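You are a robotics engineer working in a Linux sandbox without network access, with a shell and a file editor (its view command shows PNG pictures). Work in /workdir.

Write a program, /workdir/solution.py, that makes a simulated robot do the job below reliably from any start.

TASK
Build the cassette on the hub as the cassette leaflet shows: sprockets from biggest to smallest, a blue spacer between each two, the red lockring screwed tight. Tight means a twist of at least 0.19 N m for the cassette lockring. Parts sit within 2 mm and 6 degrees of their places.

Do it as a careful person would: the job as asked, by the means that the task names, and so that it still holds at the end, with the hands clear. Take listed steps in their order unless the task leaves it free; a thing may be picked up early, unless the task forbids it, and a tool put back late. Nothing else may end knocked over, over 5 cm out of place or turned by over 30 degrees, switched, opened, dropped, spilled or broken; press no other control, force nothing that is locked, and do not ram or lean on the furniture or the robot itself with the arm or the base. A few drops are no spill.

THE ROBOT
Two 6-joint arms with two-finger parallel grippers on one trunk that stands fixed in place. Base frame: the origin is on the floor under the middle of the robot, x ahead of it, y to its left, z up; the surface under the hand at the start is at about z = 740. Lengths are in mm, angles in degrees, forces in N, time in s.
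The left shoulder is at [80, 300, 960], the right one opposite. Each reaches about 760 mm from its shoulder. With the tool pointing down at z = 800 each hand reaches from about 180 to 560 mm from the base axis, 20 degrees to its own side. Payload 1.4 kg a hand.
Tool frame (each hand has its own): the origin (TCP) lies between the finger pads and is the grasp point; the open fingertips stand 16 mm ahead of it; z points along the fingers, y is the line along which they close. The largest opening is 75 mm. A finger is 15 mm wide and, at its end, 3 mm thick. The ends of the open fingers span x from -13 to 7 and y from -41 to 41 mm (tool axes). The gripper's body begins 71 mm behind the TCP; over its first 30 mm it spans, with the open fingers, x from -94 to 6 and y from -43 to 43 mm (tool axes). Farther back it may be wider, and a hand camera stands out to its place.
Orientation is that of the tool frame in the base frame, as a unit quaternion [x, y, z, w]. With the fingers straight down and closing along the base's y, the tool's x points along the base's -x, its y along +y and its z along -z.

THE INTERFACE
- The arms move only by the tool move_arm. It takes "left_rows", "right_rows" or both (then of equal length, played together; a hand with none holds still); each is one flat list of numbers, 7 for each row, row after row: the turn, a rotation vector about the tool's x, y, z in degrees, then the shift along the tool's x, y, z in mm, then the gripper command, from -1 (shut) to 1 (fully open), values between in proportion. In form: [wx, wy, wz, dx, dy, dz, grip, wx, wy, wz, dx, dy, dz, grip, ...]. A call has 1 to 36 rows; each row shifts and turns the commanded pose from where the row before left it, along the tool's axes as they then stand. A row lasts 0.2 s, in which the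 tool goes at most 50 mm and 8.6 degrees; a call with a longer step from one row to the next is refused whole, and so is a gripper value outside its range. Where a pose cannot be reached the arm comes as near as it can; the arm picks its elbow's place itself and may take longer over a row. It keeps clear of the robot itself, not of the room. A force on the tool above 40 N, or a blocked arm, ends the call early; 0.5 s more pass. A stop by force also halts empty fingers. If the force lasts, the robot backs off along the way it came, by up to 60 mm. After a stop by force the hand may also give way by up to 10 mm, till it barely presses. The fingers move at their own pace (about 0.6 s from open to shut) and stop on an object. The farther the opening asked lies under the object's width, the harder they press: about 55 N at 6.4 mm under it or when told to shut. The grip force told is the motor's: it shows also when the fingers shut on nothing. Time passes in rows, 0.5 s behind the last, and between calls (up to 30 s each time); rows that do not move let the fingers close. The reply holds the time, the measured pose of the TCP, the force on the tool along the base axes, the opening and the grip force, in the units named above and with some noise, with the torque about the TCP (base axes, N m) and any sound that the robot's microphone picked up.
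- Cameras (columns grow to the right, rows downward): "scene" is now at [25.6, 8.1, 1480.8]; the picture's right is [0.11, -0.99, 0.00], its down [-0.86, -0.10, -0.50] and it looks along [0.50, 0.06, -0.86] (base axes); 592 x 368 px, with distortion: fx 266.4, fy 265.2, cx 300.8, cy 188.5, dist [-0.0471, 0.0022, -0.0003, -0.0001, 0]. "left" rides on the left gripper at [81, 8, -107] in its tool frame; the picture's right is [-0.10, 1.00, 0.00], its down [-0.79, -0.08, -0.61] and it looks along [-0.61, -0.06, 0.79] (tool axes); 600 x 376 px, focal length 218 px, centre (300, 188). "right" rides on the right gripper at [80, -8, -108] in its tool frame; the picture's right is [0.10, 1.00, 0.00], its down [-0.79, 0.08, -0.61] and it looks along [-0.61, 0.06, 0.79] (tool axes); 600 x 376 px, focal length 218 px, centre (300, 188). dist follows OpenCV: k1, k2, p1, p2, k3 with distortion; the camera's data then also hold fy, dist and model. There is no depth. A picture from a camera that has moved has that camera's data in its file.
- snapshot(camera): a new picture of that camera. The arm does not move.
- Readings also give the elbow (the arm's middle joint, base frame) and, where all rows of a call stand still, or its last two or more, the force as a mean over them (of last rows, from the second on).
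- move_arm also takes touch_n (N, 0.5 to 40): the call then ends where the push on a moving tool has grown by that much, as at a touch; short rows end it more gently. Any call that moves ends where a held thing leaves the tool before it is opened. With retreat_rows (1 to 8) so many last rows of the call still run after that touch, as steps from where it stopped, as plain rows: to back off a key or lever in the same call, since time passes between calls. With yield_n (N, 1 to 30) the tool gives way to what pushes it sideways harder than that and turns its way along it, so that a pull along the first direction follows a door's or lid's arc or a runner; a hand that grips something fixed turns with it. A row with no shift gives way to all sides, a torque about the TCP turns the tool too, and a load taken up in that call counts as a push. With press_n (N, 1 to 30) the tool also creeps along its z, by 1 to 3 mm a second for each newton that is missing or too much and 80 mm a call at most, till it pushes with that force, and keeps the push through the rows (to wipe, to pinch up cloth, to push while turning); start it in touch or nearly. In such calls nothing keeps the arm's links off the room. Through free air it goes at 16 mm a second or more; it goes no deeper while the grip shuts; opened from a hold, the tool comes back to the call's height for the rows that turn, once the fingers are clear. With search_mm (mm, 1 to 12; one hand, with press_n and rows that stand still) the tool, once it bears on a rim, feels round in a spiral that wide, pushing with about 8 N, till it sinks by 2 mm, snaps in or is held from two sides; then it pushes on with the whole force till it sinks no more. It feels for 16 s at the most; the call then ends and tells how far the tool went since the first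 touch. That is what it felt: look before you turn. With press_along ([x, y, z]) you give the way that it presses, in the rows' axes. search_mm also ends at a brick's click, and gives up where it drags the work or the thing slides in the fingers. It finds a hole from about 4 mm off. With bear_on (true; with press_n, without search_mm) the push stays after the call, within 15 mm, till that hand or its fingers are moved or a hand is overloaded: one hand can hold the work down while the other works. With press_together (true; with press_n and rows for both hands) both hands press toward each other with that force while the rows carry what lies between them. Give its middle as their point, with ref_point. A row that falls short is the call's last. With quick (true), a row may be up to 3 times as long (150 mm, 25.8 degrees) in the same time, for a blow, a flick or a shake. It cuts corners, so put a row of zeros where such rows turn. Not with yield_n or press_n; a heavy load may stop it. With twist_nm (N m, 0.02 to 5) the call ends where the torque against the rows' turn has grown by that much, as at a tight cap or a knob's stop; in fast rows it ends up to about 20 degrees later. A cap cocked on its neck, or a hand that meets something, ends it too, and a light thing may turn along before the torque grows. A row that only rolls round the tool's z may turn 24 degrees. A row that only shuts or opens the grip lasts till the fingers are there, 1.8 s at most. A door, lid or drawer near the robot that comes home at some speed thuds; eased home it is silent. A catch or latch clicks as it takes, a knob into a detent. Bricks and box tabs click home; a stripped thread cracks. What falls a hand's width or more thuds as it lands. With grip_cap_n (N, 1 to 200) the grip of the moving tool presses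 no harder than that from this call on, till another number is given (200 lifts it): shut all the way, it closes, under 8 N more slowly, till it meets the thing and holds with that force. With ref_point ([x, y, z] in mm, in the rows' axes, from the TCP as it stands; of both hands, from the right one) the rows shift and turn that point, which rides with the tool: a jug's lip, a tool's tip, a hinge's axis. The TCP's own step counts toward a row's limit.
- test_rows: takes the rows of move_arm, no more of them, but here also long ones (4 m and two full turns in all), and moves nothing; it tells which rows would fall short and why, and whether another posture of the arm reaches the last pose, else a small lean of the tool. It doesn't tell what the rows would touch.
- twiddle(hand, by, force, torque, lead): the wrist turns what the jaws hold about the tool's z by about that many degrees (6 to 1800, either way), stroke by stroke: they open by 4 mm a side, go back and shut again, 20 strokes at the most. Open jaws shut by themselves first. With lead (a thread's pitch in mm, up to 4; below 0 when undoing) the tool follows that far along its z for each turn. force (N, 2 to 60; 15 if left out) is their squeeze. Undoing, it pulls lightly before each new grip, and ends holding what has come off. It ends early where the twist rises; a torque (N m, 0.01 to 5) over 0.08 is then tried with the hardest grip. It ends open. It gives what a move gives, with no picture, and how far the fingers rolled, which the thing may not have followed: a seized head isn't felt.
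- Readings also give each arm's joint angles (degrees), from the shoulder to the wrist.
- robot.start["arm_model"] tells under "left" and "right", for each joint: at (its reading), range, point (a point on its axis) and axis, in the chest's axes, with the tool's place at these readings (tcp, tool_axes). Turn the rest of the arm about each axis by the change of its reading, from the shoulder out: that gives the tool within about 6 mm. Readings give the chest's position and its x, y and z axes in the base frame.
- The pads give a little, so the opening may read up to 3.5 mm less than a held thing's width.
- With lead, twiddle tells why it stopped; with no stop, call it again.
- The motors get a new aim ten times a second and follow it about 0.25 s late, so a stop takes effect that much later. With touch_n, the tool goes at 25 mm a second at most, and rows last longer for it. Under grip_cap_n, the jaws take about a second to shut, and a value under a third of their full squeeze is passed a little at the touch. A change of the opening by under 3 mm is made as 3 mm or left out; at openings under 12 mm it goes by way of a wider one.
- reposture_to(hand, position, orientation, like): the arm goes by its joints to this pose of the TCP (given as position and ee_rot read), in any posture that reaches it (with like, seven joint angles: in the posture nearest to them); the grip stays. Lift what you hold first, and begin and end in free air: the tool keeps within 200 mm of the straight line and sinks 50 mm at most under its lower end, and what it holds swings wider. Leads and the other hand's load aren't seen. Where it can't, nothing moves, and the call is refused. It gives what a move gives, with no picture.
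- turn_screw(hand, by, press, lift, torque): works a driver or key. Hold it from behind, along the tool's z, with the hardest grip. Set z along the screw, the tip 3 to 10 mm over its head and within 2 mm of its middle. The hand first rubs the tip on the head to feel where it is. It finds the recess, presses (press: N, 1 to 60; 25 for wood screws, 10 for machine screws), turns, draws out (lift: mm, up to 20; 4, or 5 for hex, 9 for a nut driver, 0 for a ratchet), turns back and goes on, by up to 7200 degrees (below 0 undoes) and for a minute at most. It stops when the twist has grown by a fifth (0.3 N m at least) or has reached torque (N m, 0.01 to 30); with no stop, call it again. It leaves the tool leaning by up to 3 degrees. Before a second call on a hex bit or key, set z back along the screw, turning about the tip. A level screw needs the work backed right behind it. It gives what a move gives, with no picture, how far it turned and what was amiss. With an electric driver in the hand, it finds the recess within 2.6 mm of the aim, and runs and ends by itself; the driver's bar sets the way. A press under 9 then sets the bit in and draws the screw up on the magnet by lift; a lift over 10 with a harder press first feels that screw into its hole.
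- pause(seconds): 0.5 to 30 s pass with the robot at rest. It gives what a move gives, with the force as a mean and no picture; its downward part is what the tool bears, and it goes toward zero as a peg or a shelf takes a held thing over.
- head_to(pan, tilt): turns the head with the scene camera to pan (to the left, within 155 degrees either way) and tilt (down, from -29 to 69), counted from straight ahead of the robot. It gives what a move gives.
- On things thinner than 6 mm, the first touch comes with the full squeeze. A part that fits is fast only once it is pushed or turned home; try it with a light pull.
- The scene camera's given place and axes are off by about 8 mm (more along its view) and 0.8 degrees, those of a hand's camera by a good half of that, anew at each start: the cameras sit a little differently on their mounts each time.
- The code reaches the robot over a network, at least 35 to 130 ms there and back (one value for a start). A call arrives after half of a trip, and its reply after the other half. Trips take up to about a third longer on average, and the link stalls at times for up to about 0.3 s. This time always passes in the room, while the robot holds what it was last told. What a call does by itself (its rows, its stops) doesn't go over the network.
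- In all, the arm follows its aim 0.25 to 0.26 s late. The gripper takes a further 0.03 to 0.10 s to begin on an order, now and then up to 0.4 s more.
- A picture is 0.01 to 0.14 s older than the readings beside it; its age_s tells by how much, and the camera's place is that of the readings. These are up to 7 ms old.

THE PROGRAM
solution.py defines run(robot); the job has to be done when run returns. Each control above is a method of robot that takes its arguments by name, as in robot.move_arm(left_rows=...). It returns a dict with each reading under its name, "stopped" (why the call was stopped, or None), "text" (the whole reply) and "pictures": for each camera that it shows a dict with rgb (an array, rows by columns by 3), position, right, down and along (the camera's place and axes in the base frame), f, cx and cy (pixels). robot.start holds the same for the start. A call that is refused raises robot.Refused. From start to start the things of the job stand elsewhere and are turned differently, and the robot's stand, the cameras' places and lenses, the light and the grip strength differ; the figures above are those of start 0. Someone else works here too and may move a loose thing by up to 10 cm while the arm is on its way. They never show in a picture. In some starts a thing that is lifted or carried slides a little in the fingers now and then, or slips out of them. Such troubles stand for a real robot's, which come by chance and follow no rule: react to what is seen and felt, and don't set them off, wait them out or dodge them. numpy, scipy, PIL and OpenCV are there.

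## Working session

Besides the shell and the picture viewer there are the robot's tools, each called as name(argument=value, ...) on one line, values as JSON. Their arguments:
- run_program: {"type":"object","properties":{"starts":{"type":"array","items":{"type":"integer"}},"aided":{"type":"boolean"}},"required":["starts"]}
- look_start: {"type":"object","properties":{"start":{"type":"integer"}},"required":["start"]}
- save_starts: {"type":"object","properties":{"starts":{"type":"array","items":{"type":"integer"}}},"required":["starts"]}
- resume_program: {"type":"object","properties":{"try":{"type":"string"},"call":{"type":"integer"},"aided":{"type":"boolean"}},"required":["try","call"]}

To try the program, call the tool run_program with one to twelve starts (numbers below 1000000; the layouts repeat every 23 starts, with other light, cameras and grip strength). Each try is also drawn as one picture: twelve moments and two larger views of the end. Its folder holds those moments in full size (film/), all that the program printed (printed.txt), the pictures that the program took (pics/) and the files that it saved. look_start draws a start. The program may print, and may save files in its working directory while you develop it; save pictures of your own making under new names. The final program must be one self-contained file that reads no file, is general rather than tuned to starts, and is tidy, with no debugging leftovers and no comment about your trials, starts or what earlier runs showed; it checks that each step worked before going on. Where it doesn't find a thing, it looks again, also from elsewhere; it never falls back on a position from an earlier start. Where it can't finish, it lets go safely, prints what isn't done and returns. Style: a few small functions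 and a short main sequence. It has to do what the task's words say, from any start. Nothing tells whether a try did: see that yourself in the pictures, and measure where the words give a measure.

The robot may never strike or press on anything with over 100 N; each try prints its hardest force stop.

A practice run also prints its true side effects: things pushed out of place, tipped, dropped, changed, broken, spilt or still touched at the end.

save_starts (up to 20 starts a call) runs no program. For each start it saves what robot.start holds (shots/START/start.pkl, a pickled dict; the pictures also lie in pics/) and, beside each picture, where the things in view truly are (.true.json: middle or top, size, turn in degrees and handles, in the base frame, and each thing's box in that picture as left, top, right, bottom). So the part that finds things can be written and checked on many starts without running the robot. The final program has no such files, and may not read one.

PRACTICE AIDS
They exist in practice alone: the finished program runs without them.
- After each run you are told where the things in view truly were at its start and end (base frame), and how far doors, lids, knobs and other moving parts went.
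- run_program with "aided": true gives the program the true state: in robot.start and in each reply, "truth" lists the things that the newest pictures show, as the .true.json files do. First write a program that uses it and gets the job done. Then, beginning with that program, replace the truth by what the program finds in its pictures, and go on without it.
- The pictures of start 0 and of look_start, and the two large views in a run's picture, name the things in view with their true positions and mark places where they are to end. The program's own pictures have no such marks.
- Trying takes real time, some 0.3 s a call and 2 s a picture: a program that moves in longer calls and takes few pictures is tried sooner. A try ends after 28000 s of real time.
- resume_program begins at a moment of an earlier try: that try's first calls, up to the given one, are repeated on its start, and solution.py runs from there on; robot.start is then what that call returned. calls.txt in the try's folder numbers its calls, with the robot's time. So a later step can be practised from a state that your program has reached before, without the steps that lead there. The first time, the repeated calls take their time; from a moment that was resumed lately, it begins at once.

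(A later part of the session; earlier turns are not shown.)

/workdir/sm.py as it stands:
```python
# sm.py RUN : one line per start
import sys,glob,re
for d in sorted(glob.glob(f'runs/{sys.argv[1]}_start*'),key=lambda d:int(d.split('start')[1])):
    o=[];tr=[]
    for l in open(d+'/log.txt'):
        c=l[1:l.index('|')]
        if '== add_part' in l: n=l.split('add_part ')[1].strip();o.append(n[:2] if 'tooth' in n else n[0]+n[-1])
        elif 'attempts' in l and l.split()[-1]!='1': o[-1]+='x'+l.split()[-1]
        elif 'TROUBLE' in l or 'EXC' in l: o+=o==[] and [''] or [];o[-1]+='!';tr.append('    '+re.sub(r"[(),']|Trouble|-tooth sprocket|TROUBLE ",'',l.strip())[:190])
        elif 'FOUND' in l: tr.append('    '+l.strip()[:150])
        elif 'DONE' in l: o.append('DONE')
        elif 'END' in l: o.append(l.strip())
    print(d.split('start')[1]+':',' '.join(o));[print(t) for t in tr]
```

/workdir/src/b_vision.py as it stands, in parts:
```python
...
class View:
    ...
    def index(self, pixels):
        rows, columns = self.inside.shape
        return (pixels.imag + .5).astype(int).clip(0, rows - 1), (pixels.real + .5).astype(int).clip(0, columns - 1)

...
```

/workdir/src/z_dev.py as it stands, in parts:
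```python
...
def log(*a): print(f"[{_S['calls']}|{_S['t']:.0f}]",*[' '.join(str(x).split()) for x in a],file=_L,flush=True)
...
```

run_program(starts=[23,24,25,26,27,28,29,30,31,32,33,36], aided=true)

```text
start 23: the program ran to its end; ended at 2073 s after 1123 calls; force stops 0; side effects: none; picture: runs/029_start23/film.png
truly, at the start (base frame, mm): twenty-eight tooth sprocket middle [548.0, 152.0, 811.0], turned -85.0 degrees; cassette spacer middle [494.0, -98.0, 763.0], turned -85.0 degrees; twenty-five tooth sprocket middle [527.0, 400.0, 805.0], turned -85.0 degrees; cassette spacer middle [500.0, -173.0, 763.0], turned -85.0 degrees; twenty-three tooth sprocket middle [588.0, -305.0, 801.0], turned -85.0 degrees; cassette spacer middle [506.0, -247.0, 763.0], turned -85.0 degrees; twenty-one tooth sprocket middle [567.0, -65.0, 797.0], turned -85.0 degrees; cassette spacer middle [513.0, -322.0, 763.0], turned -85.0 degrees; nineteen tooth sprocket middle [537.0, 278.0, 793.0], turned -85.0 degrees; cassette spacer middle [419.0, -104.0, 763.0], turned -85.0 degrees; seventeen tooth sprocket middle [577.0, -182.0, 789.0], turned -85.0 degrees; cassette spacer middle [425.0, -179.0, 763.0], turned -85.0 degrees; fifteen tooth sprocket middle [420.0, 316.0, 763.0], turned 20.0 degrees; cassette spacer middle [432.0, -254.0, 763.0], turned -85.0 degrees; fourteen tooth sprocket middle [412.0, 408.0, 763.0], turned 13.0 degrees; cassette spacer middle [438.0, -328.0, 763.0], turned -85.0 degrees
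truly, at the end (base frame, mm): twenty-eight tooth sprocket middle [432.0, 27.0, 850.0], turned -85.0 degrees; twenty-five tooth sprocket middle [433.0, 28.0, 855.0], turned -45.0 degrees; twenty-three tooth sprocket middle [433.0, 28.0, 859.0], turned 115.0 degrees; twenty-one tooth sprocket middle [433.0, 28.0, 864.0], turned 115.0 degrees; cassette spacer middle [430.0, 25.0, 887.0], turned 53.0 degrees; nineteen tooth sprocket middle [433.0, 28.0, 868.0], turned -5.0 degrees; seventeen tooth sprocket middle [433.0, 28.0, 873.0], turned -5.0 degrees; fifteen tooth sprocket middle [433.0, 28.0, 877.0], turned -4.0 degrees; fourteen tooth sprocket middle [433.0, 28.0, 881.0], turned -45.0 degrees; thirteen tooth sprocket middle [421.0, -95.0, 764.0], turned -110.0 degrees; cassette lockring middle [686.0, -33.0, 760.0], turned 13.0 degrees; hub in its jig middle [432.0, 28.0, 826.0], turned -85.0 degrees; cassette leaflet middle [743.0, 278.0, 873.0], turned -78.0 degrees
spacer 8: it doesn't slide down to its place
spacer 8: it doesn't slide down to its place
spacer 8: it doesn't slide down to its place
lockring: it has not gone onto the hub
lockring: it has not gone onto the hub
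lockring: the fingers missed it
lockring: it is nowhere to be seen
lockring: it is nowhere to be seen
lockring: it is nowhere to be seen
lockring: it is nowhere to be seen
lockring: it could not be fitted
Not done: lockring

start 24: the program ran to its end; ended at 1715 s after 1061 calls; force stops 0; side effects: none; picture: runs/029_start24/film.png
truly, at the start (base frame, mm): twenty-eight tooth sprocket middle [559.0, 131.0, 811.0], turned -87.0 degrees; cassette spacer middle [494.0, -116.0, 763.0], turned -87.0 degrees; twenty-five tooth sprocket middle [548.0, 379.0, 805.0], turned -87.0 degrees; cassette spacer middle [497.0, -191.0, 763.0], turned -87.0 degrees; twenty-three tooth sprocket middle [579.0, -327.0, 801.0], turned -87.0 degrees; cassette spacer middle [500.0, -266.0, 763.0], turned -87.0 degrees; twenty-one tooth sprocket middle [568.0, -86.0, 797.0], turned -87.0 degrees; cassette spacer middle [504.0, -341.0, 763.0], turned -87.0 degrees; nineteen tooth sprocket middle [553.0, 257.0, 793.0], turned -87.0 degrees; cassette spacer middle [419.0, -120.0, 763.0], turned -87.0 degrees; seventeen tooth sprocket middle [574.0, -204.0, 789.0], turned -87.0 degrees; cassette spacer middle [422.0, -195.0, 763.0], turned -87.0 degrees; fifteen tooth sprocket middle [437.0, 300.0, 763.0], turned 18.0 degrees; cassette spacer middle [425.0, -270.0, 763.0], turned -87.0 degrees; fourteen tooth sprocket middle [433.0, 392.0, 763.0], turned 11.0 degrees; cassette spacer middle [429.0, -344.0, 763.0], turned -87.0 degrees
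truly, at the end (base frame, mm): twenty-eight tooth sprocket middle [429.0, 7.0, 850.0], turned -93.0 degrees; twenty-five tooth sprocket middle [429.0, 7.0, 855.0], turned -93.0 degrees; twenty-three tooth sprocket middle [429.0, 8.0, 859.0], turned 107.0 degrees; twenty-one tooth sprocket middle [429.0, 8.0, 864.0], turned 106.0 degrees; cassette spacer middle [430.0, 7.0, 884.0], turned -40.0 degrees; nineteen tooth sprocket middle [429.0, 8.0, 868.0], turned -14.0 degrees; seventeen tooth sprocket middle [429.0, 8.0, 873.0], turned 26.0 degrees; fifteen tooth sprocket middle [429.0, 8.0, 877.0], turned -14.0 degrees; fourteen tooth sprocket middle [429.0, 8.0, 881.0], turned -53.0 degrees; thirteen tooth sprocket middle [429.0, 7.0, 886.0], turned -14.0 degrees; cassette lockring middle [429.0, 7.0, 893.0], turned -107.0 degrees
lockring: it is tight before it is down
lockring: it is stuck
lockring: the right arm's move ended early (stopped in row 4 (right hand): the held thing left the tool; the commanded pose is now the measured one)
lockring: it is stuck
lockring: it is stuck
lockring: it is stuck
lockring: it is stuck
lockring: it could not be fitted
Not done: lockring

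start 25: the program ran to its end; ended at 1445 s after 958 calls; force stops 0; side effects: none; picture: runs/029_start25/film.png
truly, at the start (base frame, mm): twenty-eight tooth sprocket middle [588.0, 34.0, 811.0], turned -97.0 degrees; cassette spacer middle [483.0, -200.0, 763.0], turned -97.0 degrees; twenty-five tooth sprocket middle [618.0, 280.0, 805.0], turned -97.0 degrees; cassette spacer middle [474.0, -275.0, 763.0], turned -97.0 degrees; twenty-three tooth sprocket middle [533.0, -422.0, 801.0], turned -97.0 degrees; cassette spacer middle [465.0, -349.0, 763.0], turned -97.0 degrees; twenty-one tooth sprocket middle [562.0, -183.0, 797.0], turned -97.0 degrees; cassette spacer middle [456.0, -423.0, 763.0], turned -97.0 degrees; nineteen tooth sprocket middle [604.0, 159.0, 793.0], turned -97.0 degrees; cassette spacer middle [409.0, -191.0, 763.0], turned -97.0 degrees; seventeen tooth sprocket middle [548.0, -300.0, 789.0], turned -97.0 degrees; cassette spacer middle [400.0, -266.0, 763.0], turned -97.0 degrees; fifteen tooth sprocket middle [496.0, 220.0, 763.0], turned 8.0 degrees; cassette spacer middle [391.0, -340.0, 763.0], turned -97.0 degrees; fourteen tooth sprocket middle [507.0, 311.0, 763.0], turned 1.0 degrees; cassette spacer middle [382.0, -414.0, 763.0], turned -97.0 degrees
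truly, at the end (base frame, mm): twenty-eight tooth sprocket middle [450.0, -65.0, 850.0], turned -97.0 degrees; twenty-five tooth sprocket middle [450.0, -65.0, 855.0], turned -97.0 degrees; twenty-three tooth sprocket middle [450.0, -64.0, 859.0], turned 103.0 degrees; twenty-one tooth sprocket middle [450.0, -64.0, 864.0], turned 102.0 degrees; nineteen tooth sprocket middle [450.0, -65.0, 868.0], turned 23.0 degrees; seventeen tooth sprocket middle [450.0, -65.0, 873.0], turned 22.0 degrees; fifteen tooth sprocket middle [450.0, -64.0, 877.0], turned -18.0 degrees; fourteen tooth sprocket middle [450.0, -65.0, 881.0], turned -59.0 degrees; thirteen tooth sprocket middle [450.0, -64.0, 886.0], turned -18.0 degrees; cassette lockring middle [450.0, -64.0, 893.0], turned -86.0 degrees; hub in its jig middle [450.0, -64.0, 826.0], turned -97.0 degrees; cassette board middle [499.0, -70.0, 755.0], turned -97.0 degrees
spacer 8: it has not gone onto the hub
spacer 8: it doesn't slide down to its place
lockring: it has not gone onto the hub
The cassette is built and its lockring is tight.

start 26: the program ran to its end; ended at 1428 s after 943 calls; force stops 0; side effects: none; picture: runs/029_start26/film.png
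truly, at the start (base frame, mm): twenty-eight tooth sprocket middle [593.0, 160.0, 811.0], turned -93.0 degrees; cassette spacer middle [504.0, -80.0, 763.0], turned -93.0 degrees; twenty-five tooth sprocket middle [607.0, 407.0, 805.0], turned -93.0 degrees; cassette spacer middle [500.0, -155.0, 763.0], turned -93.0 degrees; twenty-three tooth sprocket middle [568.0, -299.0, 801.0], turned -93.0 degrees; cassette spacer middle [496.0, -230.0, 763.0], turned -93.0 degrees; twenty-one tooth sprocket middle [581.0, -58.0, 797.0], turned -93.0 degrees; cassette spacer middle [492.0, -305.0, 763.0], turned -93.0 degrees; nineteen tooth sprocket middle [600.0, 286.0, 793.0], turned -93.0 degrees; cassette spacer middle [429.0, -76.0, 763.0], turned -93.0 degrees; seventeen tooth sprocket middle [575.0, -176.0, 789.0], turned -93.0 degrees; cassette spacer middle [425.0, -151.0, 763.0], turned -93.0 degrees; fifteen tooth sprocket middle [489.0, 340.0, 763.0], turned 12.0 degrees; cassette spacer middle [421.0, -226.0, 763.0], turned -93.0 degrees; fourteen tooth sprocket middle [494.0, 432.0, 763.0], turned 5.0 degrees; cassette spacer middle [417.0, -301.0, 763.0], turned -93.0 degrees
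truly, at the end (base frame, mm): twenty-eight tooth sprocket middle [461.0, 52.0, 850.0], turned -95.0 degrees; twenty-five tooth sprocket middle [461.0, 53.0, 855.0], turned -94.0 degrees; twenty-three tooth sprocket middle [461.0, 53.0, 859.0], turned 106.0 degrees; twenty-one tooth sprocket middle [461.0, 53.0, 864.0], turned 105.0 degrees; nineteen tooth sprocket middle [461.0, 53.0, 868.0], turned -94.0 degrees; seventeen tooth sprocket middle [461.0, 53.0, 873.0], turned 106.0 degrees; fifteen tooth sprocket middle [461.0, 53.0, 877.0], turned -14.0 degrees; fourteen tooth sprocket middle [461.0, 53.0, 881.0], turned -55.0 degrees; thirteen tooth sprocket middle [461.0, 52.0, 886.0], turned -14.0 degrees; cassette lockring middle [461.0, 53.0, 893.0], turned -123.0 degrees; hub in its jig middle [461.0, 53.0, 826.0], turned -93.0 degrees
spacer 8: it doesn't slide down to its place
spacer 8: it doesn't slide down to its place
The cassette is built and its lockring is tight.

start 27: the program ran to its end; ended at 1265 s after 830 calls; force stops 0; side effects: none; picture: runs/029_start27/film.png
truly, at the start (base frame, mm): twenty-eight tooth sprocket middle [558.0, 98.0, 811.0], turned -92.0 degrees; cassette spacer middle [473.0, -144.0, 763.0], turned -92.0 degrees; twenty-five tooth sprocket middle [566.0, 346.0, 805.0], turned -92.0 degrees; cassette spacer middle [471.0, -219.0, 763.0], turned -92.0 degrees; twenty-three tooth sprocket middle [542.0, -360.0, 801.0], turned -92.0 degrees; cassette spacer middle [468.0, -294.0, 763.0], turned -92.0 degrees; twenty-one tooth sprocket middle [550.0, -120.0, 797.0], turned -92.0 degrees; cassette spacer middle [465.0, -369.0, 763.0], turned -92.0 degrees; nineteen tooth sprocket middle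 [562.0, 224.0, 793.0], turned -92.0 degrees; cassette spacer middle [398.0, -141.0, 763.0], turned -92.0 degrees; seventeen tooth sprocket middle [546.0, -238.0, 789.0], turned -92.0 degrees; cassette spacer middle [396.0, -216.0, 763.0], turned -92.0 degrees; fifteen tooth sprocket middle [450.0, 276.0, 763.0], turned 13.0 degrees; cassette spacer middle [393.0, -291.0, 763.0], turned -92.0 degrees; fourteen tooth sprocket middle [453.0, 368.0, 763.0], turned 6.0 degrees; cassette spacer middle [391.0, -366.0, 763.0], turned -92.0 degrees
truly, at the end (base frame, mm): twenty-eight tooth sprocket middle [428.0, -12.0, 850.0], turned -91.0 degrees; twenty-five tooth sprocket middle [428.0, -12.0, 855.0], turned -92.0 degrees; twenty-three tooth sprocket middle [428.0, -11.0, 859.0], turned 108.0 degrees; twenty-one tooth sprocket middle [428.0, -11.0, 864.0], turned 106.0 degrees; nineteen tooth sprocket middle [428.0, -11.0, 868.0], turned -13.0 degrees; seventeen tooth sprocket middle [428.0, -12.0, 873.0], turned 27.0 degrees; fifteen tooth sprocket middle [428.0, -12.0, 877.0], turned -13.0 degrees; fourteen tooth sprocket middle [428.0, -12.0, 881.0], turned -54.0 degrees; thirteen tooth sprocket middle [428.0, -12.0, 886.0], turned -14.0 degrees; cassette lockring middle [428.0, -12.0, 893.0], turned -102.0 degrees
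The cassette is built and its lockring is tight.

start 28: the program ran to its end; ended at 1234 s after 774 calls; force stops 0; side effects: none; picture: runs/029_start28/film.png
truly, at the start (base frame, mm): twenty-eight tooth sprocket middle [585.0, 125.0, 811.0], turned -94.0 degrees; cassette spacer middle [494.0, -115.0, 763.0], turned -94.0 degrees; twenty-five tooth sprocket middle [601.0, 372.0, 805.0], turned -94.0 degrees; cassette spacer middle [489.0, -190.0, 763.0], turned -94.0 degrees; twenty-three tooth sprocket middle [556.0, -333.0, 801.0], turned -94.0 degrees; cassette spacer middle [484.0, -264.0, 763.0], turned -94.0 degrees; twenty-one tooth sprocket middle [571.0, -93.0, 797.0], turned -94.0 degrees; cassette spacer middle [480.0, -339.0, 763.0], turned -94.0 degrees; nineteen tooth sprocket middle [593.0, 250.0, 793.0], turned -94.0 degrees; cassette spacer middle [419.0, -110.0, 763.0], turned -94.0 degrees; seventeen tooth sprocket middle [564.0, -211.0, 789.0], turned -94.0 degrees; cassette spacer middle [414.0, -185.0, 763.0], turned -94.0 degrees; fifteen tooth sprocket middle [482.0, 305.0, 763.0], turned 11.0 degrees; cassette spacer middle [410.0, -260.0, 763.0], turned -94.0 degrees; fourteen tooth sprocket middle [488.0, 397.0, 763.0], turned 4.0 degrees; cassette spacer middle [405.0, -335.0, 763.0], turned -94.0 degrees
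truly, at the end (base frame, mm): twenty-eight tooth sprocket middle [452.0, 18.0, 850.0], turned -95.0 degrees; twenty-five tooth sprocket middle [452.0, 18.0, 855.0], turned -94.0 degrees; twenty-three tooth sprocket middle [452.0, 19.0, 859.0], turned 106.0 degrees; twenty-one tooth sprocket middle [452.0, 19.0, 864.0], turned 105.0 degrees; nineteen tooth sprocket middle [452.0, 18.0, 868.0], turned -94.0 degrees; seventeen tooth sprocket middle [452.0, 19.0, 873.0], turned 26.0 degrees; fifteen tooth sprocket middle [452.0, 18.0, 877.0], turned -15.0 degrees; fourteen tooth sprocket middle [452.0, 18.0, 881.0], turned -55.0 degrees; thirteen tooth sprocket middle [452.0, 19.0, 886.0], turned -14.0 degrees; cassette lockring middle [452.0, 18.0, 893.0], turned -105.0 degrees; hub in its jig middle [452.0, 18.0, 826.0], turned -94.0 degrees
The cassette is built and its lockring is tight.

start 29: the program ran to its end; ended at 1291 s after 822 calls; force stops 0; side effects: none; picture: runs/029_start29/film.png
truly, at the start (base frame, mm): twenty-eight tooth sprocket middle [554.0, 53.0, 811.0], turned -96.0 degrees; cassette spacer middle [452.0, -182.0, 763.0], turned -96.0 degrees; twenty-five tooth sprocket middle [582.0, 299.0, 805.0], turned -96.0 degrees; cassette spacer middle [443.0, -256.0, 763.0], turned -96.0 degrees; twenty-three tooth sprocket middle [503.0, -403.0, 801.0], turned -96.0 degrees; cassette spacer middle [435.0, -331.0, 763.0], turned -96.0 degrees; twenty-one tooth sprocket middle [530.0, -164.0, 797.0], turned -96.0 degrees; cassette spacer middle [427.0, -405.0, 763.0], turned -96.0 degrees; nineteen tooth sprocket middle [568.0, 178.0, 793.0], turned -96.0 degrees; cassette spacer middle [377.0, -173.0, 763.0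], turned -96.0 degrees; seventeen tooth sprocket middle [517.0, -281.0, 789.0], turned -96.0 degrees; cassette spacer middle [369.0, -248.0, 763.0], turned -96.0 degrees; fifteen tooth sprocket middle [460.0, 239.0, 763.0], turned 9.0 degrees; cassette spacer middle [360.0, -323.0, 763.0], turned -96.0 degrees; fourteen tooth sprocket middle [470.0, 330.0, 763.0], turned 2.0 degrees; cassette spacer middle [352.0, -397.0, 763.0], turned -96.0 degrees
truly, at the end (base frame, mm): twenty-eight tooth sprocket middle [416.0, -47.0, 850.0], turned -97.0 degrees; twenty-five tooth sprocket middle [416.0, -46.0, 855.0], turned 23.0 degrees; twenty-three tooth sprocket middle [416.0, -46.0, 859.0], turned 103.0 degrees; twenty-one tooth sprocket middle [416.0, -46.0, 864.0], turned 102.0 degrees; nineteen tooth sprocket middle [417.0, -46.0, 868.0], turned -18.0 degrees; seventeen tooth sprocket middle [416.0, -46.0, 873.0], turned 22.0 degrees; fifteen tooth sprocket middle [417.0, -47.0, 877.0], turned -18.0 degrees; fourteen tooth sprocket middle [416.0, -47.0, 881.0], turned -58.0 degrees; thirteen tooth sprocket middle [417.0, -46.0, 886.0], turned -17.0 degrees; cassette lockring middle [416.0, -46.0, 893.0], turned -75.0 degrees; hub in its jig middle [416.0, -46.0, 826.0], turned -97.0 degrees; cassette board middle [466.0, -52.0, 755.0], turned -96.0 degrees
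lockring: it has not gone onto the hub
The cassette is built and its lockring is tight.

start 30: the program ran to its end; ended at 1183 s after 788 calls; force stops 0; side effects: none; picture: runs/029_start30/film.png
truly, at the start (base frame, mm): twenty-eight tooth sprocket middle [603.0, 51.0, 811.0], turned -85.0 degrees; cassette spacer middle [550.0, -199.0, 763.0], turned -85.0 degrees; twenty-five tooth sprocket middle [580.0, 298.0, 805.0], turned -85.0 degrees; cassette spacer middle [557.0, -274.0, 763.0], turned -85.0 degrees; twenty-three tooth sprocket middle [646.0, -406.0, 801.0], turned -85.0 degrees; cassette spacer middle [564.0, -349.0, 763.0], turned -85.0 degrees; twenty-one tooth sprocket middle [623.0, -166.0, 797.0], turned -85.0 degrees; cassette spacer middle [571.0, -423.0, 763.0], turned -85.0 degrees; nineteen tooth sprocket middle [591.0, 177.0, 793.0], turned -85.0 degrees; cassette spacer middle [475.0, -206.0, 763.0], turned -85.0 degrees; seventeen tooth sprocket middle [634.0, -283.0, 789.0], turned -85.0 degrees; cassette spacer middle [482.0, -281.0, 763.0], turned -85.0 degrees; fifteen tooth sprocket middle [474.0, 214.0, 763.0], turned 20.0 degrees; cassette spacer middle [489.0, -356.0, 763.0], turned -85.0 degrees; fourteen tooth sprocket middle [465.0, 305.0, 763.0], turned 13.0 degrees; cassette spacer middle [496.0, -430.0, 763.0], turned -85.0 degrees
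truly, at the end (base frame, mm): twenty-eight tooth sprocket middle [488.0, -74.0, 850.0], turned -84.0 degrees; twenty-five tooth sprocket middle [488.0, -74.0, 855.0], turned 35.0 degrees; twenty-three tooth sprocket middle [488.0, -74.0, 859.0], turned -5.0 degrees; twenty-one tooth sprocket middle [488.0, -74.0, 864.0], turned 114.0 degrees; cassette spacer middle [489.0, -74.0, 884.0], turned -34.0 degrees; nineteen tooth sprocket middle [488.0, -74.0, 868.0], turned 35.0 degrees; seventeen tooth sprocket middle [488.0, -74.0, 873.0], turned 114.0 degrees; fifteen tooth sprocket middle [488.0, -74.0, 877.0], turned -5.0 degrees; fourteen tooth sprocket middle [488.0, -74.0, 881.0], turned -44.0 degrees; thirteen tooth sprocket middle [488.0, -74.0, 886.0], turned -6.0 degrees; cassette lockring middle [488.0, -74.0, 893.0], turned -95.0 degrees; hub in its jig middle [488.0, -74.0, 826.0], turned -85.0 degrees; cassette leaflet middle [749.0, 296.0, 873.0], turned -87.0 degrees
The cassette is built and its lockring is tight.

start 31: the program ran to its end; ended at 1165 s after 787 calls; force stops 0; side effects: none; picture: runs/029_start31/film.png
truly, at the start (base frame, mm): twenty-eight tooth sprocket middle [551.0, 152.0, 811.0], turned -85.0 degrees; cassette spacer middle [497.0, -98.0, 763.0], turned -85.0 degrees; twenty-five tooth sprocket middle [529.0, 399.0, 805.0], turned -85.0 degrees; cassette spacer middle [504.0, -173.0, 763.0], turned -85.0 degrees; twenty-three tooth sprocket middle [592.0, -305.0, 801.0], turned -85.0 degrees; cassette spacer middle [511.0, -248.0, 763.0], turned -85.0 degrees; twenty-one tooth sprocket middle [571.0, -65.0, 797.0], turned -85.0 degrees; cassette spacer middle [517.0, -322.0, 763.0],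 turned -85.0 degrees; nineteen tooth sprocket middle [540.0, 278.0, 793.0], turned -85.0 degrees; cassette spacer middle [423.0, -105.0, 763.0], turned -85.0 degrees; seventeen tooth sprocket middle [581.0, -183.0, 789.0], turned -85.0 degrees; cassette spacer middle [429.0, -180.0, 763.0], turned -85.0 degrees; fifteen tooth sprocket middle [423.0, 315.0, 763.0], turned 20.0 degrees; cassette spacer middle [436.0, -254.0, 763.0], turned -85.0 degrees; fourteen tooth sprocket middle [414.0, 407.0, 763.0], turned 13.0 degrees; cassette spacer middle [443.0, -329.0, 763.0], turned -85.0 degrees
truly, at the end (base frame, mm): twenty-eight tooth sprocket middle [436.0, 27.0, 850.0], turned -85.0 degrees; twenty-five tooth sprocket middle [436.0, 27.0, 855.0], turned 36.0 degrees; twenty-three tooth sprocket middle [436.0, 27.0, 859.0], turned 116.0 degrees; twenty-one tooth sprocket middle [436.0, 27.0, 864.0], turned 114.0 degrees; nineteen tooth sprocket middle [436.0, 27.0, 868.0], turned -5.0 degrees; seventeen tooth sprocket middle [436.0, 27.0, 873.0], turned -5.0 degrees; fifteen tooth sprocket middle [436.0, 27.0, 877.0], turned -5.0 degrees; fourteen tooth sprocket middle [436.0, 27.0, 881.0], turned -45.0 degrees; thirteen tooth sprocket middle [436.0, 27.0, 886.0], turned -6.0 degrees; cassette lockring middle [436.0, 27.0, 893.0], turned -97.0 degrees; hub in its jig middle [436.0, 27.0, 826.0], turned -85.0 degrees; cassette leaflet middle [746.0, 347.0, 873.0], turned -94.0 degrees
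The cassette is built and its lockring is tight.

start 32: the program ran to its end; ended at 1885 s after 1140 calls; force stops 0; side effects: none; picture: runs/029_start32/film.png
truly, at the start (base frame, mm): twenty-eight tooth sprocket middle [585.0, 165.0, 811.0], turned -87.0 degrees; cassette spacer middle [523.0, -83.0, 763.0], turned -87.0 degrees; cassette spacer middle [527.0, -158.0, 763.0], turned -87.0 degrees; twenty-three tooth sprocket middle [611.0, -293.0, 801.0], turned -87.0 degrees; cassette spacer middle [531.0, -233.0, 763.0], turned -87.0 degrees; twenty-one tooth sprocket middle [597.0, -52.0, 797.0], turned -87.0 degrees; cassette spacer middle [536.0, -308.0, 763.0], turned -87.0 degrees; nineteen tooth sprocket middle [578.0, 291.0, 793.0], turned -87.0 degrees; cassette spacer middle [448.0, -88.0, 763.0], turned -87.0 degrees; seventeen tooth sprocket middle [604.0, -170.0, 789.0], turned -87.0 degrees; cassette spacer middle [452.0, -162.0, 763.0], turned -87.0 degrees; fifteen tooth sprocket middle [462.0, 333.0, 763.0], turned 18.0 degrees; cassette spacer middle [457.0, -237.0, 763.0], turned -87.0 degrees; fourteen tooth sprocket middle [457.0, 424.0, 763.0], turned 11.0 degrees; cassette spacer middle [461.0, -312.0, 763.0], turned -87.0 degrees; thirteen tooth sprocket middle [467.0, 243.0, 763.0], turned 4.0 degrees
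truly, at the end (base frame, mm): twenty-eight tooth sprocket middle [466.0, 44.0, 850.0], turned -86.0 degrees; twenty-five tooth sprocket middle [466.0, 44.0, 855.0], turned -86.0 degrees; twenty-three tooth sprocket middle [466.0, 44.0, 859.0], turned -7.0 degrees; twenty-one tooth sprocket middle [466.0, 44.0, 864.0], turned 112.0 degrees; nineteen tooth sprocket middle [466.0, 43.0, 868.0], turned -7.0 degrees; seventeen tooth sprocket middle [466.0, 44.0, 873.0], turned 33.0 degrees; fifteen tooth sprocket middle [466.0, 44.0, 877.0], turned -7.0 degrees; fourteen tooth sprocket middle [466.0, 44.0, 881.0], turned -47.0 degrees; thirteen tooth sprocket middle [466.0, 44.0, 886.0], turned -8.0 degrees; cassette lockring middle [466.0, 44.0, 893.0], turned -63.0 degrees; hub in its jig middle [466.0, 44.0, 826.0], turned -87.0 degrees
lockring: it has not gone onto the hub
lockring: it has not gone onto the hub
lockring: it has not gone onto the hub
lockring: the fingers missed it
lockring: it is tight before it is down
lockring: the left arm's move ended early (stopped in row 3 (left hand): the held thing left the tool; the commanded pose is now the measured one)
lockring: the left arm's move ended early (stopped in row 4 (left hand): the held thing left the tool; the commanded pose is now the measured one)
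lockring: it could not be fitted
Not done: lockring

start 33: the program ran to its end; ended at 1440 s after 930 calls; force stops 0; side effects: none; picture: runs/029_start33/film.png
truly, at the start (base frame, mm): twenty-eight tooth sprocket middle [565.0, 98.0, 811.0], turned -92.0 degrees; cassette spacer middle [483.0, -145.0, 763.0], turned -92.0 degrees; twenty-five tooth sprocket middle [572.0, 346.0, 805.0], turned -92.0 degrees; cassette spacer middle [481.0, -220.0, 763.0], turned -92.0 degrees; twenty-three tooth sprocket middle [553.0, -361.0, 801.0], turned -92.0 degrees; cassette spacer middle [478.0, -295.0, 763.0], turned -92.0 degrees; twenty-one tooth sprocket middle [559.0, -120.0, 797.0], turned -92.0 degrees; cassette spacer middle [476.0, -370.0, 763.0], turned -92.0 degrees; nineteen tooth sprocket middle [569.0, 224.0, 793.0], turned -92.0 degrees; cassette spacer middle [408.0, -143.0, 763.0], turned -92.0 degrees; seventeen tooth sprocket middle [556.0, -238.0, 789.0], turned -92.0 degrees; cassette spacer middle [406.0, -218.0, 763.0], turned -92.0 degrees; fifteen tooth sprocket middle [456.0, 275.0, 763.0], turned 13.0 degrees; cassette spacer middle [404.0, -293.0, 763.0], turned -92.0 degrees; fourteen tooth sprocket middle [458.0, 367.0, 763.0], turned 6.0 degrees; cassette spacer middle [401.0, -368.0, 763.0], turned -92.0 degrees
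truly, at the end (base frame, mm): twenty-eight tooth sprocket middle [436.0, -14.0, 850.0], turned -92.0 degrees; twenty-five tooth sprocket middle [436.0, -13.0, 855.0], turned 28.0 degrees; twenty-three tooth sprocket middle [436.0, -13.0, 859.0], turned 109.0 degrees; twenty-one tooth sprocket middle [436.0, -13.0, 864.0], turned 109.0 degrees; nineteen tooth sprocket middle [436.0, -13.0, 868.0], turned -11.0 degrees; seventeen tooth sprocket middle [436.0, -13.0, 873.0], turned 108.0 degrees; fifteen tooth sprocket middle [436.0, -13.0, 877.0], turned -11.0 degrees; fourteen tooth sprocket middle [436.0, -13.0, 881.0], turned -51.0 degrees; thirteen tooth sprocket middle [436.0, -13.0, 886.0], turned -11.0 degrees; cassette lockring middle [436.0, -13.0, 893.0], turned -104.0 degrees; cassette leaflet middle [728.0, 325.0, 873.0], turned -90.0 degrees; hub in its jig middle [436.0, -13.0, 826.0], turned -92.0 degrees
spacer 8: it doesn't slide down to its place
spacer 8: the fingers missed it
The cassette is built and its lockring is tight.

start 36: the program ran to its end; ended at 1488 s after 1021 calls; force stops 0; side effects: none; picture: runs/029_start36/film.png
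truly, at the start (base frame, mm): twenty-eight tooth sprocket middle [522.0, 201.0, 811.0], turned -83.0 degrees; cassette spacer middle [476.0, -51.0, 763.0], turned -83.0 degrees; twenty-five tooth sprocket middle [493.0, 447.0, 805.0], turned -83.0 degrees; cassette spacer middle [485.0, -125.0, 763.0], turned -83.0 degrees; twenty-three tooth sprocket middle [577.0, -255.0, 801.0], turned -83.0 degrees; cassette spacer middle [494.0, -200.0, 763.0], turned -83.0 degrees; twenty-one tooth sprocket middle [548.0, -15.0, 797.0], turned -83.0 degrees; cassette spacer middle [503.0, -274.0, 763.0], turned -83.0 degrees; nineteen tooth sprocket middle [507.0, 326.0, 793.0], turned -83.0 degrees; cassette spacer middle [402.0, -60.0, 763.0], turned -83.0 degrees; seventeen tooth sprocket middle [562.0, -133.0, 789.0], turned -83.0 degrees; cassette spacer middle [410.0, -134.0, 763.0], turned -83.0 degrees; fifteen tooth sprocket middle [389.0, 360.0, 763.0], turned 22.0 degrees; cassette spacer middle [419.0, -209.0, 763.0], turned -83.0 degrees; fourteen tooth sprocket middle [378.0, 452.0, 763.0], turned 15.0 degrees; cassette spacer middle [428.0, -283.0, 763.0], turned -83.0 degrees
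truly, at the end (base frame, mm): twenty-eight tooth sprocket middle [411.0, 72.0, 850.0], turned -85.0 degrees; twenty-five tooth sprocket middle [411.0, 72.0, 855.0], turned -83.0 degrees; twenty-three tooth sprocket middle [411.0, 73.0, 859.0], turned 118.0 degrees; twenty-one tooth sprocket middle [411.0, 73.0, 864.0], turned 115.0 degrees; nineteen tooth sprocket middle [411.0, 72.0, 868.0], turned -83.0 degrees; seventeen tooth sprocket middle [411.0, 73.0, 873.0], turned 37.0 degrees; fifteen tooth sprocket middle [411.0, 72.0, 877.0], turned -4.0 degrees; fourteen tooth sprocket middle [411.0, 73.0, 881.0], turned -44.0 degrees; thirteen tooth sprocket middle [411.0, 73.0, 886.0], turned -4.0 degrees; cassette lockring middle [411.0, 72.0, 893.0], turned -155.0 degrees; hub in its jig middle [411.0, 72.0, 826.0], turned -83.0 degrees; cassette board middle [460.0, 79.0, 755.0], turned -83.0 degrees; cassette leaflet middle [718.0, 346.0, 873.0], turned -80.0 degrees
25-tooth sprocket: it is not where it should be
spacer 8: it doesn't slide down to its place
lockring: it has not gone onto the hub
The cassette is built and its lockring is tight.
```

```bash
cd /workdir && cp -r src old/src_029; python3 sm.py 029 | grep -v '^    ' | cut -c1-170; grep -h SEATED runs/029_*/log.txt | awk '{print $NF}' | tr '\n' ' ' | fold -w 3000 | python3 -c "
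import sys,numpy as np
a=np.array(sys.stdin.read().split(),float).reshape(12,17);np.set_printoptions(precision=1,linewidth=200,suppress=True);print(a)"
```

```text
23: 28 s1 25 s2 23 s3 21 s4x2 19 s5 17x2 s6x2 15 s7 14 s8!!! 13 lg!!!!!!!! [1123|2073] END real 4613 cpu 338
24: 28x2 s1 25 s2 23 s3 21 s4x3 19 s5x3 17 s6 15 s7 14 s8 13 lgx4!!!!!!!! [1061|1715] END real 5269 cpu 262
25: 28 s1 25 s2x2 23 s3 21 s4 19 s5 17 s6x2 15 s7 14 s8!! 13x3 lg! DONE [958|1445] END real 4607 cpu 243
26: 28 s1 25 s2 23 s3 21 s4 19 s5 17 s6x2 15 s7 14 s8!x4! 13 lg DONE [943|1428] END real 5047 cpu 257
27: 28 s1x2 25 s2 23 s3 21 s4 19 s5 17 s6x2 15 s7 14 s8 13 lgx2 DONE [830|1265] END real 5001 cpu 204
28: 28x2 s1 25 s2 23 s3 21 s4 19 s5x2 17 s6x2 15 s7 14 s8 13 lgx2 DONE [774|1234] END real 4092 cpu 206
29: 28 s1 25 s2 23 s3 21 s4 19 s5 17 s6 15 s7 14 s8 13 lg! DONE [822|1291] END real 4721 cpu 215
30: 28x2 s1 25 s2 23 s3 21 s4 19 s5 17 s6 15 s7 14 s8x3 13 lg DONE [788|1183] END real 3542 cpu 200
31: 28 s1x2 25 s2x4 23 s3 21 s4 19 s5 17 s6 15 s7 14 s8 13 lgx3 DONE [787|1165] END real 3637 cpu 208
32: 28 s1 25 s2 23 s3 21 s4 19 s5x2 17 s6x3 15 s7 14 s8 13 lg!!!!x4!!!! [1140|1885] END real 5857 cpu 295
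33: 28 s1 25 s2 23 s3x3 21 s4 19 s5x2 17 s6 15 s7x2 14 s8!! 13 lg DONE [930|1440] END real 4262 cpu 240
36: 28 s1 25!x2 s2 23 s3x2 21 s4 19 s5x4 17 s6x4 15 s7x3 14 s8! 13 lg!x4 DONE [1021|1488] END real 5245 cpu 245
[[ 0.2 -0.1 -0.1 -0.3 -0.2 -0.2 -0.4 -0.1  0.6  0.2  0.7  0.1  1.2 -0.7  0.6  0.5  0.4]
 [-0.1  0.  -0.4  0.7 -0.5  0.1 -0.6  0.6  0.3 -0.5 -0.   0.  -0.2  0.3  0.6 -0.   0.4]
 [-0.3  0.3 -0.4  0.3 -0.   0.6  0.   0.3  0.1  0.4  0.5 -0.1  0.3 -0.5 -0.   0.1  0.2]
 [ 0.5 -0.3 -0.1 -0.1 -0.7 -0.4 -0.5 -0.3  0.4  0.1  0.1 -0.5  0.6 -0.6  0.7 -0.7  0.2]
 [ 0.1 -0.5 -0.3  0.1 -0.3  0.  -0.3 -0.5  0.2 -0.8  0.2  0.5  0.6 -0.7  0.7  0.2  0.2]
 [ 0.1 -0.7  0.1 -1.1 -0.1 -0.4 -0.5 -0.   0.6  0.2  0.7 -0.6  0.2 -0.8  0.4 -0.9  0.3]
 [-0.1  0.3 -0.3  0.9  0.   0.5 -0.5 -0.3  0.2  0.3  0.6  0.4  0.5 -0.1  0.3  0.1  0.3]
 [ 0.4 -0.6 -0.5  0.  -0.1 -0.5 -0.3 -0.4  0.2 -0.   0.6 -0.6  0.2 -0.6  0.3 -0.5  0.2]
 [ 0.4 -0.6  0.2  0.1 -0.3 -0.  -0.5 -0.4  0.4  0.1  0.9 -0.4  0.6 -0.5  0.4 -0.4  0.4]
 [ 0.   0.5 -0.4 -0.1 -0.6 -0.2 -0.6 -0.2  0.3 -0.3  0.3 -0.1  0.5 -0.3 -0.1 -0.4 -0.2]
 [ 0.1 -0.6 -0.2 -0.6 -0.4 -0.6 -0.3 -0.6  0.1 -0.4  0.6 -1.2  0.5 -0.1  0.2 -0.4  0.2]
 [ 0.2 -0.7 -0.   0.6 -0.3  0.8 -0.3  0.2  0.3  0.3  0.6  0.2  0.7 -0.6  0.3 -0.6  0.6]]
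```

```bash
cd /workdir && cat > pl.sh <<'E'
# pl.sh RUN START 'part name' [maxlines] : compact log of one part
awk -v p="add_part $3" '/== add_part/{on=index($0,p)>0} on' runs/$1_start$2/log.txt | grep -v 'board 0.[0-9][0-9]\|travel\|settle\|sighting' | sed 's/nudge \[[^]]*\] //; s/^\[\([0-9]*\)|[0-9]*\]/\1/; s/\[ /[/g; s/ \]/]/g; s/ phase [-0-9.]*//; s/ q \[.*//; s/\.0,/,/g; s/\.0\]/]/g; s/TROUBLE.*Trouble/TROUBLE/' | awk '/TRUE/{$1="";$2="T";printf "%s",$0;next}{printf "\n%s",$0}' | awk '/== put_on/{on=1} on' | cut -c1-150 | head -${4:-60}; echo
E
sh pl.sh 029 23 'spacer 8' 70
```

```text
559 == put_on spacer 8
561 part 0.71 ONHUB [2.5 1.8 922.5] tilt [-1.1 0.2] inhand [3.1 0.1 13.1] [0. 0.8 -0.2] T ([435, 29, 924], -35, 1)
563 part 0.63 ONHUB [-0.4 1.7 902.3] tilt [-0.1 0.] inhand [2.9 0.1 13.5] [-0.1 0.9 -0.1] T ([432, 28, 904], -35, 0)
568 part 0.58 ONHUB [0.7 0.4 890.9] tilt [-0.3 -0.3] inhand [2.8 0.1 13.6] [-0.1 0.5 -0.1] T ([433, 27, 892], -35, 0)
569 spiral
570 part 0.55 ONHUB [0.5 0. 886.6] tilt [0. -0.] inhand [2.7 0.1 13.6] [-0.2 0.6 -0.1] T ([433, 27, 888], -35, 0)
575 part 0.59 ONHUB [1.4 -0.5 892.5] tilt [-0.4 0.] inhand [2.7 0.1 13.8] [-0.1 0.6 -0.1] T ([433, 26, 894], -35, 0)
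578 spiral
579 part 0.55 ONHUB [0.5 0. 886.6] tilt [-0.2 -0.6] inhand [2.6 0.1 13.7] [-0.2 0. -0.] T ([433, 27, 888], -35, 0)
584 part 0.47 ONHUB [0.7 -1.4 889.3] tilt [0.3 0.4] inhand [2.8 0.1 13.7] [-0.2 0.4 -0.]
584 part 0.47 ONHUB [0.5 -1.5 889.4] tilt [0.4 0.4] inhand [2.9 0.1 13.5] [-0.2 0.4 -0.]
584 part 0.47 ONHUB [0.6 -1.5 889.4] tilt [0.4 0.4] inhand [2.8 0.1 13.5] [-0.2 0.4 -0.] T ([433, 25, 891], -35, 1)
586 spiral
587 part 0.52 ONHUB [0.8 0. 886.6] tilt [-0.5 -0.6] inhand [2.5 0.1 13.8] [-0.2 -0.2 -0.1]
587 part 0.52 ONHUB [1. 0.3 886.4] tilt [-0.7 -0.7] inhand [2.3 0.2 14.1] [-0.1 -0.5 -0.1]
587 part 0.52 ONHUB [1.1 0.4 886.3] tilt [-0.8 -0.8] inhand [2.2 0.2 14.3] [-0.1 -0.6 -0.1] T ([433, 26, 888], -35, 0)
591 part 0.53 ONHUB [1.3 -0.9 890.9] tilt [0.1 0.] inhand [2.6 0.1 13.9] [-0.3 -0.3 0.] T ([433, 26, 893], -35, 1)
593 spiral
594 part 0.51 ONHUB [-1.5 1.3 886.7] tilt [-0.1 -0.5] inhand [2.4 0.1 14.2] [-0.4 -0.7 0.1]
594 part 0.51 ONHUB [-1.3 1.5 886.5] tilt [-0.2 -0.7] inhand [2.3 0.2 14.4] [-0.5 -0.9 0.1]
594 part 0.50 ONHUB [-1.3 1.4 886.5] tilt [-0.1 -0.7] inhand [2.3 0.1 14.4] [-0.6 -0.9 0.2] T ([430, 27, 889], -35, 0)
596 grip (54,) -> 54.0 0.0
598 part 0.59 ONHUB [-1.1 0.2 885.] tilt [-7.6 0.6] T ([431, 27, 887], -35, 8)
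608 part 0.57 ONHUB [-2.1 2.1 884.9] tilt [-6.8 3.9] T ([430, 28, 887], -35, 8)
618 part 0.62 ONHUB [-1.6 2.3 884.7] tilt [-7. 4.5] T ([430, 29, 887], -35, 8)
618 TROUBLE("it doesn't slide down to its place")
618 == regroup spacer 8
638 FOUND 0.57 [-127.2 -113.7 883.1] [-5.4 6.2]
650 part 0.64 ONHUB [-1.4 2.4 885.1] tilt [-6.5 5.8] T ([431, 29, 887], -35, 9)
658 part 0.64 ONHUB [-1.2 2.5 885.2] tilt [-5.7 6.2] T ([431, 29, 887], -36, 9)
658 TROUBLE("it doesn't slide down to its place")
658 == regroup spacer 8
678 FOUND 0.56 [-127.2 -113. 883.9] [-5. 5.9]
689 part 0.60 ONHUB [-1.9 2.4 885.3] tilt [-6.7 5.5] T ([430, 29, 887], -34, 9)
698 part 0.62 ONHUB [-2. 2.6 885.3] tilt [-6.8 5.8] T ([430, 29, 887], -33, 9)
698 TROUBLE("it doesn't slide down to its place")
698 == regroup spacer 8
718 FOUND 0.56 [-127.9 -112.9 884.1] [-6.9 6.5]
718 plan left [-0. 0.] depth 1.3 [-37.2 42.3 49.1 74.8 -1.4 -0.7] cost 76
720 part 0.52 ONHUB [-2.3 1.6 884.9] tilt [-8.2 6.1] T ([430, 29, 887], -33, 9)
722 part 0.56 ONHUB [-2.3 1.6 885.2] tilt [-7.6 6.1] T ([430, 29, 887], -33, 9)
727 part 0.56 ONHUB [-2.2 1.5 885.1] tilt [-7.6 6.1] T ([430, 29, 887], -33, 9)
728 pressed [0. -0. 0.1 0.1 -0.4 0.8]
729 grip (0, 100) -> 42.0 54.6
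730 lifted [0.3 -0. 32.2] 42.0
731 part 0.71 ONHUB [-2.7 1.5 916.7] tilt [-7.7 5.9] inhand [2.4 0.2 15.2] [-0.1 0. 0.1] T ([430, 29, 919], -36, 9)
731 == carry spacer 8
733 part 0.60 ONHUB [-3.7 0.4 917.3] tilt [0.8 -0.3] inhand [2.3 0.1 15.2] [-0.1 0.2 0.] T ([429, 28, 919], 64, 1)
733 == put_on spacer 8
735 part 0.60 ONHUB [-3.6 0.6 917.] tilt [0.9 -0.4] inhand [2.3 0.1 15.2] [-0.2 0.2 0.] T ([429, 28, 919], 64, 1)
737 part 0.60 ONHUB [-1.2 -0.1 901.] tilt [0.5 -0.1] inhand [2.3 0.1 15.1] [-0.3 0.4 0.] T ([431, 28, 903], 64, 0)
741 part 0.59 ONHUB [-0.8 -0.2 891.6] tilt [0.5 0.1] inhand [2.3 0.1 15.1] [-0.4 0.6 0.] T ([431, 27, 894], 64, 0)
742 spiral
743 part 0.47 ONHUB [0.6 1.3 884.] tilt [0.1 0.2] inhand [2.5 0.2 14.8] [-0.3 1.2 0.]
743 part 0.48 ONHUB [0.4 0.9 884.7] tilt [0.5 0.7] inhand [2.9 0.1 14.] [-0.4 1.9 0.]
743 part 0.48 ONHUB [0.3 0.9 884.8] tilt [0.6 0.8] inhand [2.9 0.1 14.] [-0.4 1.9 0.] T ([433, 29, 886], 64, 0)
743 force 55.7 attempts 1
745 grip (54,) -> 54.0 0.0
747 part 0.57 ONHUB [0. 0. 883.3] tilt [0.7 0.3] T ([433, 29, 884], 64, 0)
747 SEATED 0.48
```

```bash
cd /workdir && cat > pl.sh <<'E'
# pl.sh RUN START 'part name' [maxlines] : compact log of one part
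awk -v p="add_part $3" '/== add_part/{on=index($0,p)>0} on||p=="add_part "' runs/$1_start$2/log.txt | grep -v 'board 0.[0-9][0-9]\|travel\|settle\|sighting\|   turn\|grip (0, 40\|force' | sed 's/nudge \[[^]]*\] //; s/^\[\([0-9]*\)|[0-9]*\]/\1/; s/\[ /[/g; s/ \]/]/g; s/ phase [-0-9.]*//; s/ q \[.*//; s/\.0,/,/g; s/\.0\]/]/g; s/TROUBLE.*Trouble/TROUBLE/; s/\(inhand [^]]*\]\).*/\1/; s/ONHUB //; s/part //; s/inhand /h/; s/tilt //' | awk '/^[0-9]* 0\.[0-9][0-9] /{if($2>=b){p=$0;b=$2};next} /TRUE/{$1="";$2="T";gsub(/[(),]/,"");print p $0;p="";b=0;next}{if(p)print p;p="";b=0;print}' | awk '/== put_on/{on=1} on' | cut -c1-150 | head -${4:-60}; echo
E
sh pl.sh 029 23 lockring 48; for s in 25 29 36; do sh pl.sh 029 $s lockring | awk '{print} /FOUND/{exit}'; done
```

```text
808 == put_on lockring
810 0.53 [-0.2 0.5 919.4] [0.6 -0.2] h[2.9 0. 8.6] T
812 0.53 [-0.9 0.2 905.2] [0.5 -0.3] h[2.9 0. 8.6] T
814 0.51 [0.5 -0.4 901.7] [0.2 0.] h[2.4 0. 9.2] T
815 spiral
816 0.53 [1.5 -1.2 901.5] [-0.9 0.] h[2.6 0. 8.9] T
819 0.52 [-0.8 -1.2 902.2] [-0.1 0.] h[2.5 0. 9.1] T
821 spiral
822 0.51 [0.1 -1. 901.2] [0. 0.1] h[2.3 -0. 9.3] T
824 0.52 [-0.3 -0.6 901.8] [0.2 -0.] h[2.3 0. 9.3] T
826 spiral
827 0.52 [2.1 -0.3 901.5] [-0.4 0.2] h[2.6 -0.1 8.8] T
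829 0.55 [-1. 0.9 901.5] [0.4 -0.3] h[2.4 -0. 9.1] T
831 spiral
832 0.53 [1.4 -0.5 901.5] [-0.5 -0.1] h[2.7 -0.1 8.7] T
834 grip (53.5,) -> 53.5 0.0
836 0.49 [-0.2 0.5 897.7] [20.1 -11.7] T
836 TROUBLE('it has not gone onto the hub')
836 == regroup lockring
857 FOUND 0.65 [-121.2 -116.7 896.9] [17.1 -12.]
858 plan left [-35. 0.] depth 5.5 [-36.4 39.5 52.5 70. -2.7 -0.6] cost 2
860 0.64 [3.9 -1.9 899.] [15.9 -9.2] T
862 0.51 [3.8 -2.1 898.7] [15.8 -9.1] T
865 0.51 [4.3 -2.7 898.1] [15.7 -8.8] T
866 grip (0, 100) -> 41.5 55.0
867 lifted [-0. 0.8 28.8] 41.5
868 0.56 [3. -1.2 928.5] [16.3 -9.] h[2.5 0. 9.4] T
868 == carry lockring
870 0.51 [0. 2.6 919.6] [0.2 -0.3] h[2.6 0. 9.3] T
870 == put_on lockring
872 0.51 [0.1 2.5 919.5] [0.2 -0.3] h[2.6 0. 9.3] T
874 0.51 [0.7 -0.2 907.8] [-0.2 0.] h[2.6 0. 9.3] T
877 0.51 [-0. -0. 903.3] [0.1 -0.2] h[2.6 0. 9.3] T
878 spiral
879 0.49 [0.8 -1.3 901.2] [-0.3 0.1] h[2.4 0. 9.6] T
881 0.51 [-1.3 0.4 901.7] [0.1 -0.4] h[2.4 0. 9.6] T
883 spiral
884 0.49 [1.9 -0.3 901.4] [-0.1 0.1] h[2.5 0. 9.4] T
888 0.49 [0.2 0.6 901.8] [0.1 -0.] h[2.6 0. 9.3] T
891 spiral
892 0.47 [1.3 -1.2 901.3] [-0.5 0.4] h[2.4 0. 9.5] T
896 0.49 [-0.6 0.1 902.6] [0.1 -0.2] h[2.6 0. 9.2] T
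897 spiral
898 0.52 [3.4 -1.1 901.5] [-0.6 0.1] h[2.7 0. 9.2] T
900 grip (53.5,) -> 53.5 0.1
902 0.32 [3.4 -1.1 896.9] [19.6 -8.6] T
902 TROUBLE('it has not gone onto the hub')
902 == regroup lockring

762 == put_on lockring
764 0.46 [1.2 4. 920.7] [0.3 -0.1] h[3.7 0.2 9.8] T
767 0.46 [-0.7 1.2 905.] [0.1 -0.4] h[3.7 0.2 9.8] T
772 0.46 [0. -0.6 903.6] [-0.3 -0.1] h[3.9 0.1 9.6] T
773 spiral
774 0.45 [0.5 -0.5 901.6] [-0.3 0.2] h[3.6 0.2 10.] T
777 0.47 [-0.9 0.6 903.] [0.1 -0.3] h[3.6 0.2 10.] T
778 spiral
779 0.44 [0.5 -0.8 902.] [-0.6 0.1] h[4. 0.2 9.4] T
781 0.49 [-0.8 -0.7 901.7] [0.5 -0.3] h[3.5 0.2 10.1] T
784 spiral
785 0.50 [-1.1 1. 896.1] [-0.1 0.3] h[2.9 0.1 11.1] T
790 0.46 [-0.6 0.5 903.8] [-0.3 0.1] h[3.3 0.1 10.4] T
793 spiral
794 0.45 [0.9 1.4 901.5] [-0.4 -0.4] h[3.3 0.1 10.5] T
796 grip (53.3,) -> 53.4 0.0
798 0.54 [1.7 1.8 899.4] [10.7 3.7] T
798 TROUBLE('it has not gone onto the hub')
798 == regroup lockring
818 FOUND 0.61 [-124.3 -110.6 900.6] [11.1 4.1]
627 == put_on lockring
629 0.51 [2.1 2.1 918.4] [0. -0.3] h[4.2 0.2 9.1] T
631 0.50 [0.6 1.3 906.1] [0.2 -0.1] h[4.2 0.2 9.1] T
635 0.47 [-0.5 0.6 903.3] [-0. -0.2] h[4.5 0.3 8.7] T
636 spiral
637 0.49 [1.4 -2.4 901.6] [-0.4 0.3] h[3.9 0.1 9.6] T
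642 0.48 [-1.9 0.3 901.3] [-0. -0.6] h[4.2 0.2 9.1] T
645 spiral
646 0.45 [1.7 -1.4 901.6] [0.1 0.] h[3.9 0.2 9.5] T
650 0.46 [-0.8 0.7 902.5] [0.2 -0.1] h[4.2 0.2 9.] T
651 spiral
652 0.49 [2.4 -0.8 901.6] [-0.5 0.5] h[3.8 0.1 9.7] T
655 0.50 [-0.4 1.9 903.] [0. -0.3] h[4.6 0.2 8.5] T
658 spiral
659 0.51 [1.9 1. 901.7] [-0.6 0.] h[3.9 0.1 9.4] T
661 grip (53.3,) -> 53.5 0.0
663 0.37 [2.3 1.2 896.9] [22.7 -5.8] T
663 TROUBLE('it has not gone onto the hub')
663 == regroup lockring
683 FOUND 0.73 [-120.6 -113.7 898.7] [18.5 -3.5]
799 == put_on lockring
801 0.51 [-3.9 4.1 922.6] [1.3 -3.3] h[3.6 -0. 6.8] T
804 0.55 [-1.2 0.4 905.9] [-1.4 -1.6] h[3.6 0.1 6.5] T
808 0.52 [-1.6 -1.6 904.2] [1.3 0.3] h[3.8 -0. 6.5] T
813 spiral
814 0.54 [-1.6 1.8 898.4] [-0.5 -1.2] h[3.8 0. 6.9] T
819 0.54 [-1.5 1.5 901.7] [0.1 -0.7] h[3.7 0. 6.8] T
824 spiral
825 0.51 [-1.1 1.7 898.4] [-0.3 -0.8] h[3.9 0.1 7.] T
830 0.48 [0.3 -0.4 903.9] [-1.7 0.4] h[3.8 0.1 7.] T
832 spiral
833 0.47 [0.1 -0.5 904.] [-0.9 -0.5] h[4. 0.2 6.6] T
834 0.47 [-0.2 -0.3 904.4] [-0.2 -0.4] h[4.2 0.2 6.4] T
839 spiral
840 0.49 [0.1 -0.4 904.1] [1.6 0.5] h[4.1 -0.1 6.7] T
842 grip (53.4,) -> 53.6 0.1
844 0.52 [0.6 -0.2 901.3] [7.1 -7.5] T
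844 TROUBLE('it has not gone onto the hub')
844 == regroup lockring
864 FOUND 0.65 [-125.1 -113.6 901.3] [7.8 -8.]
```

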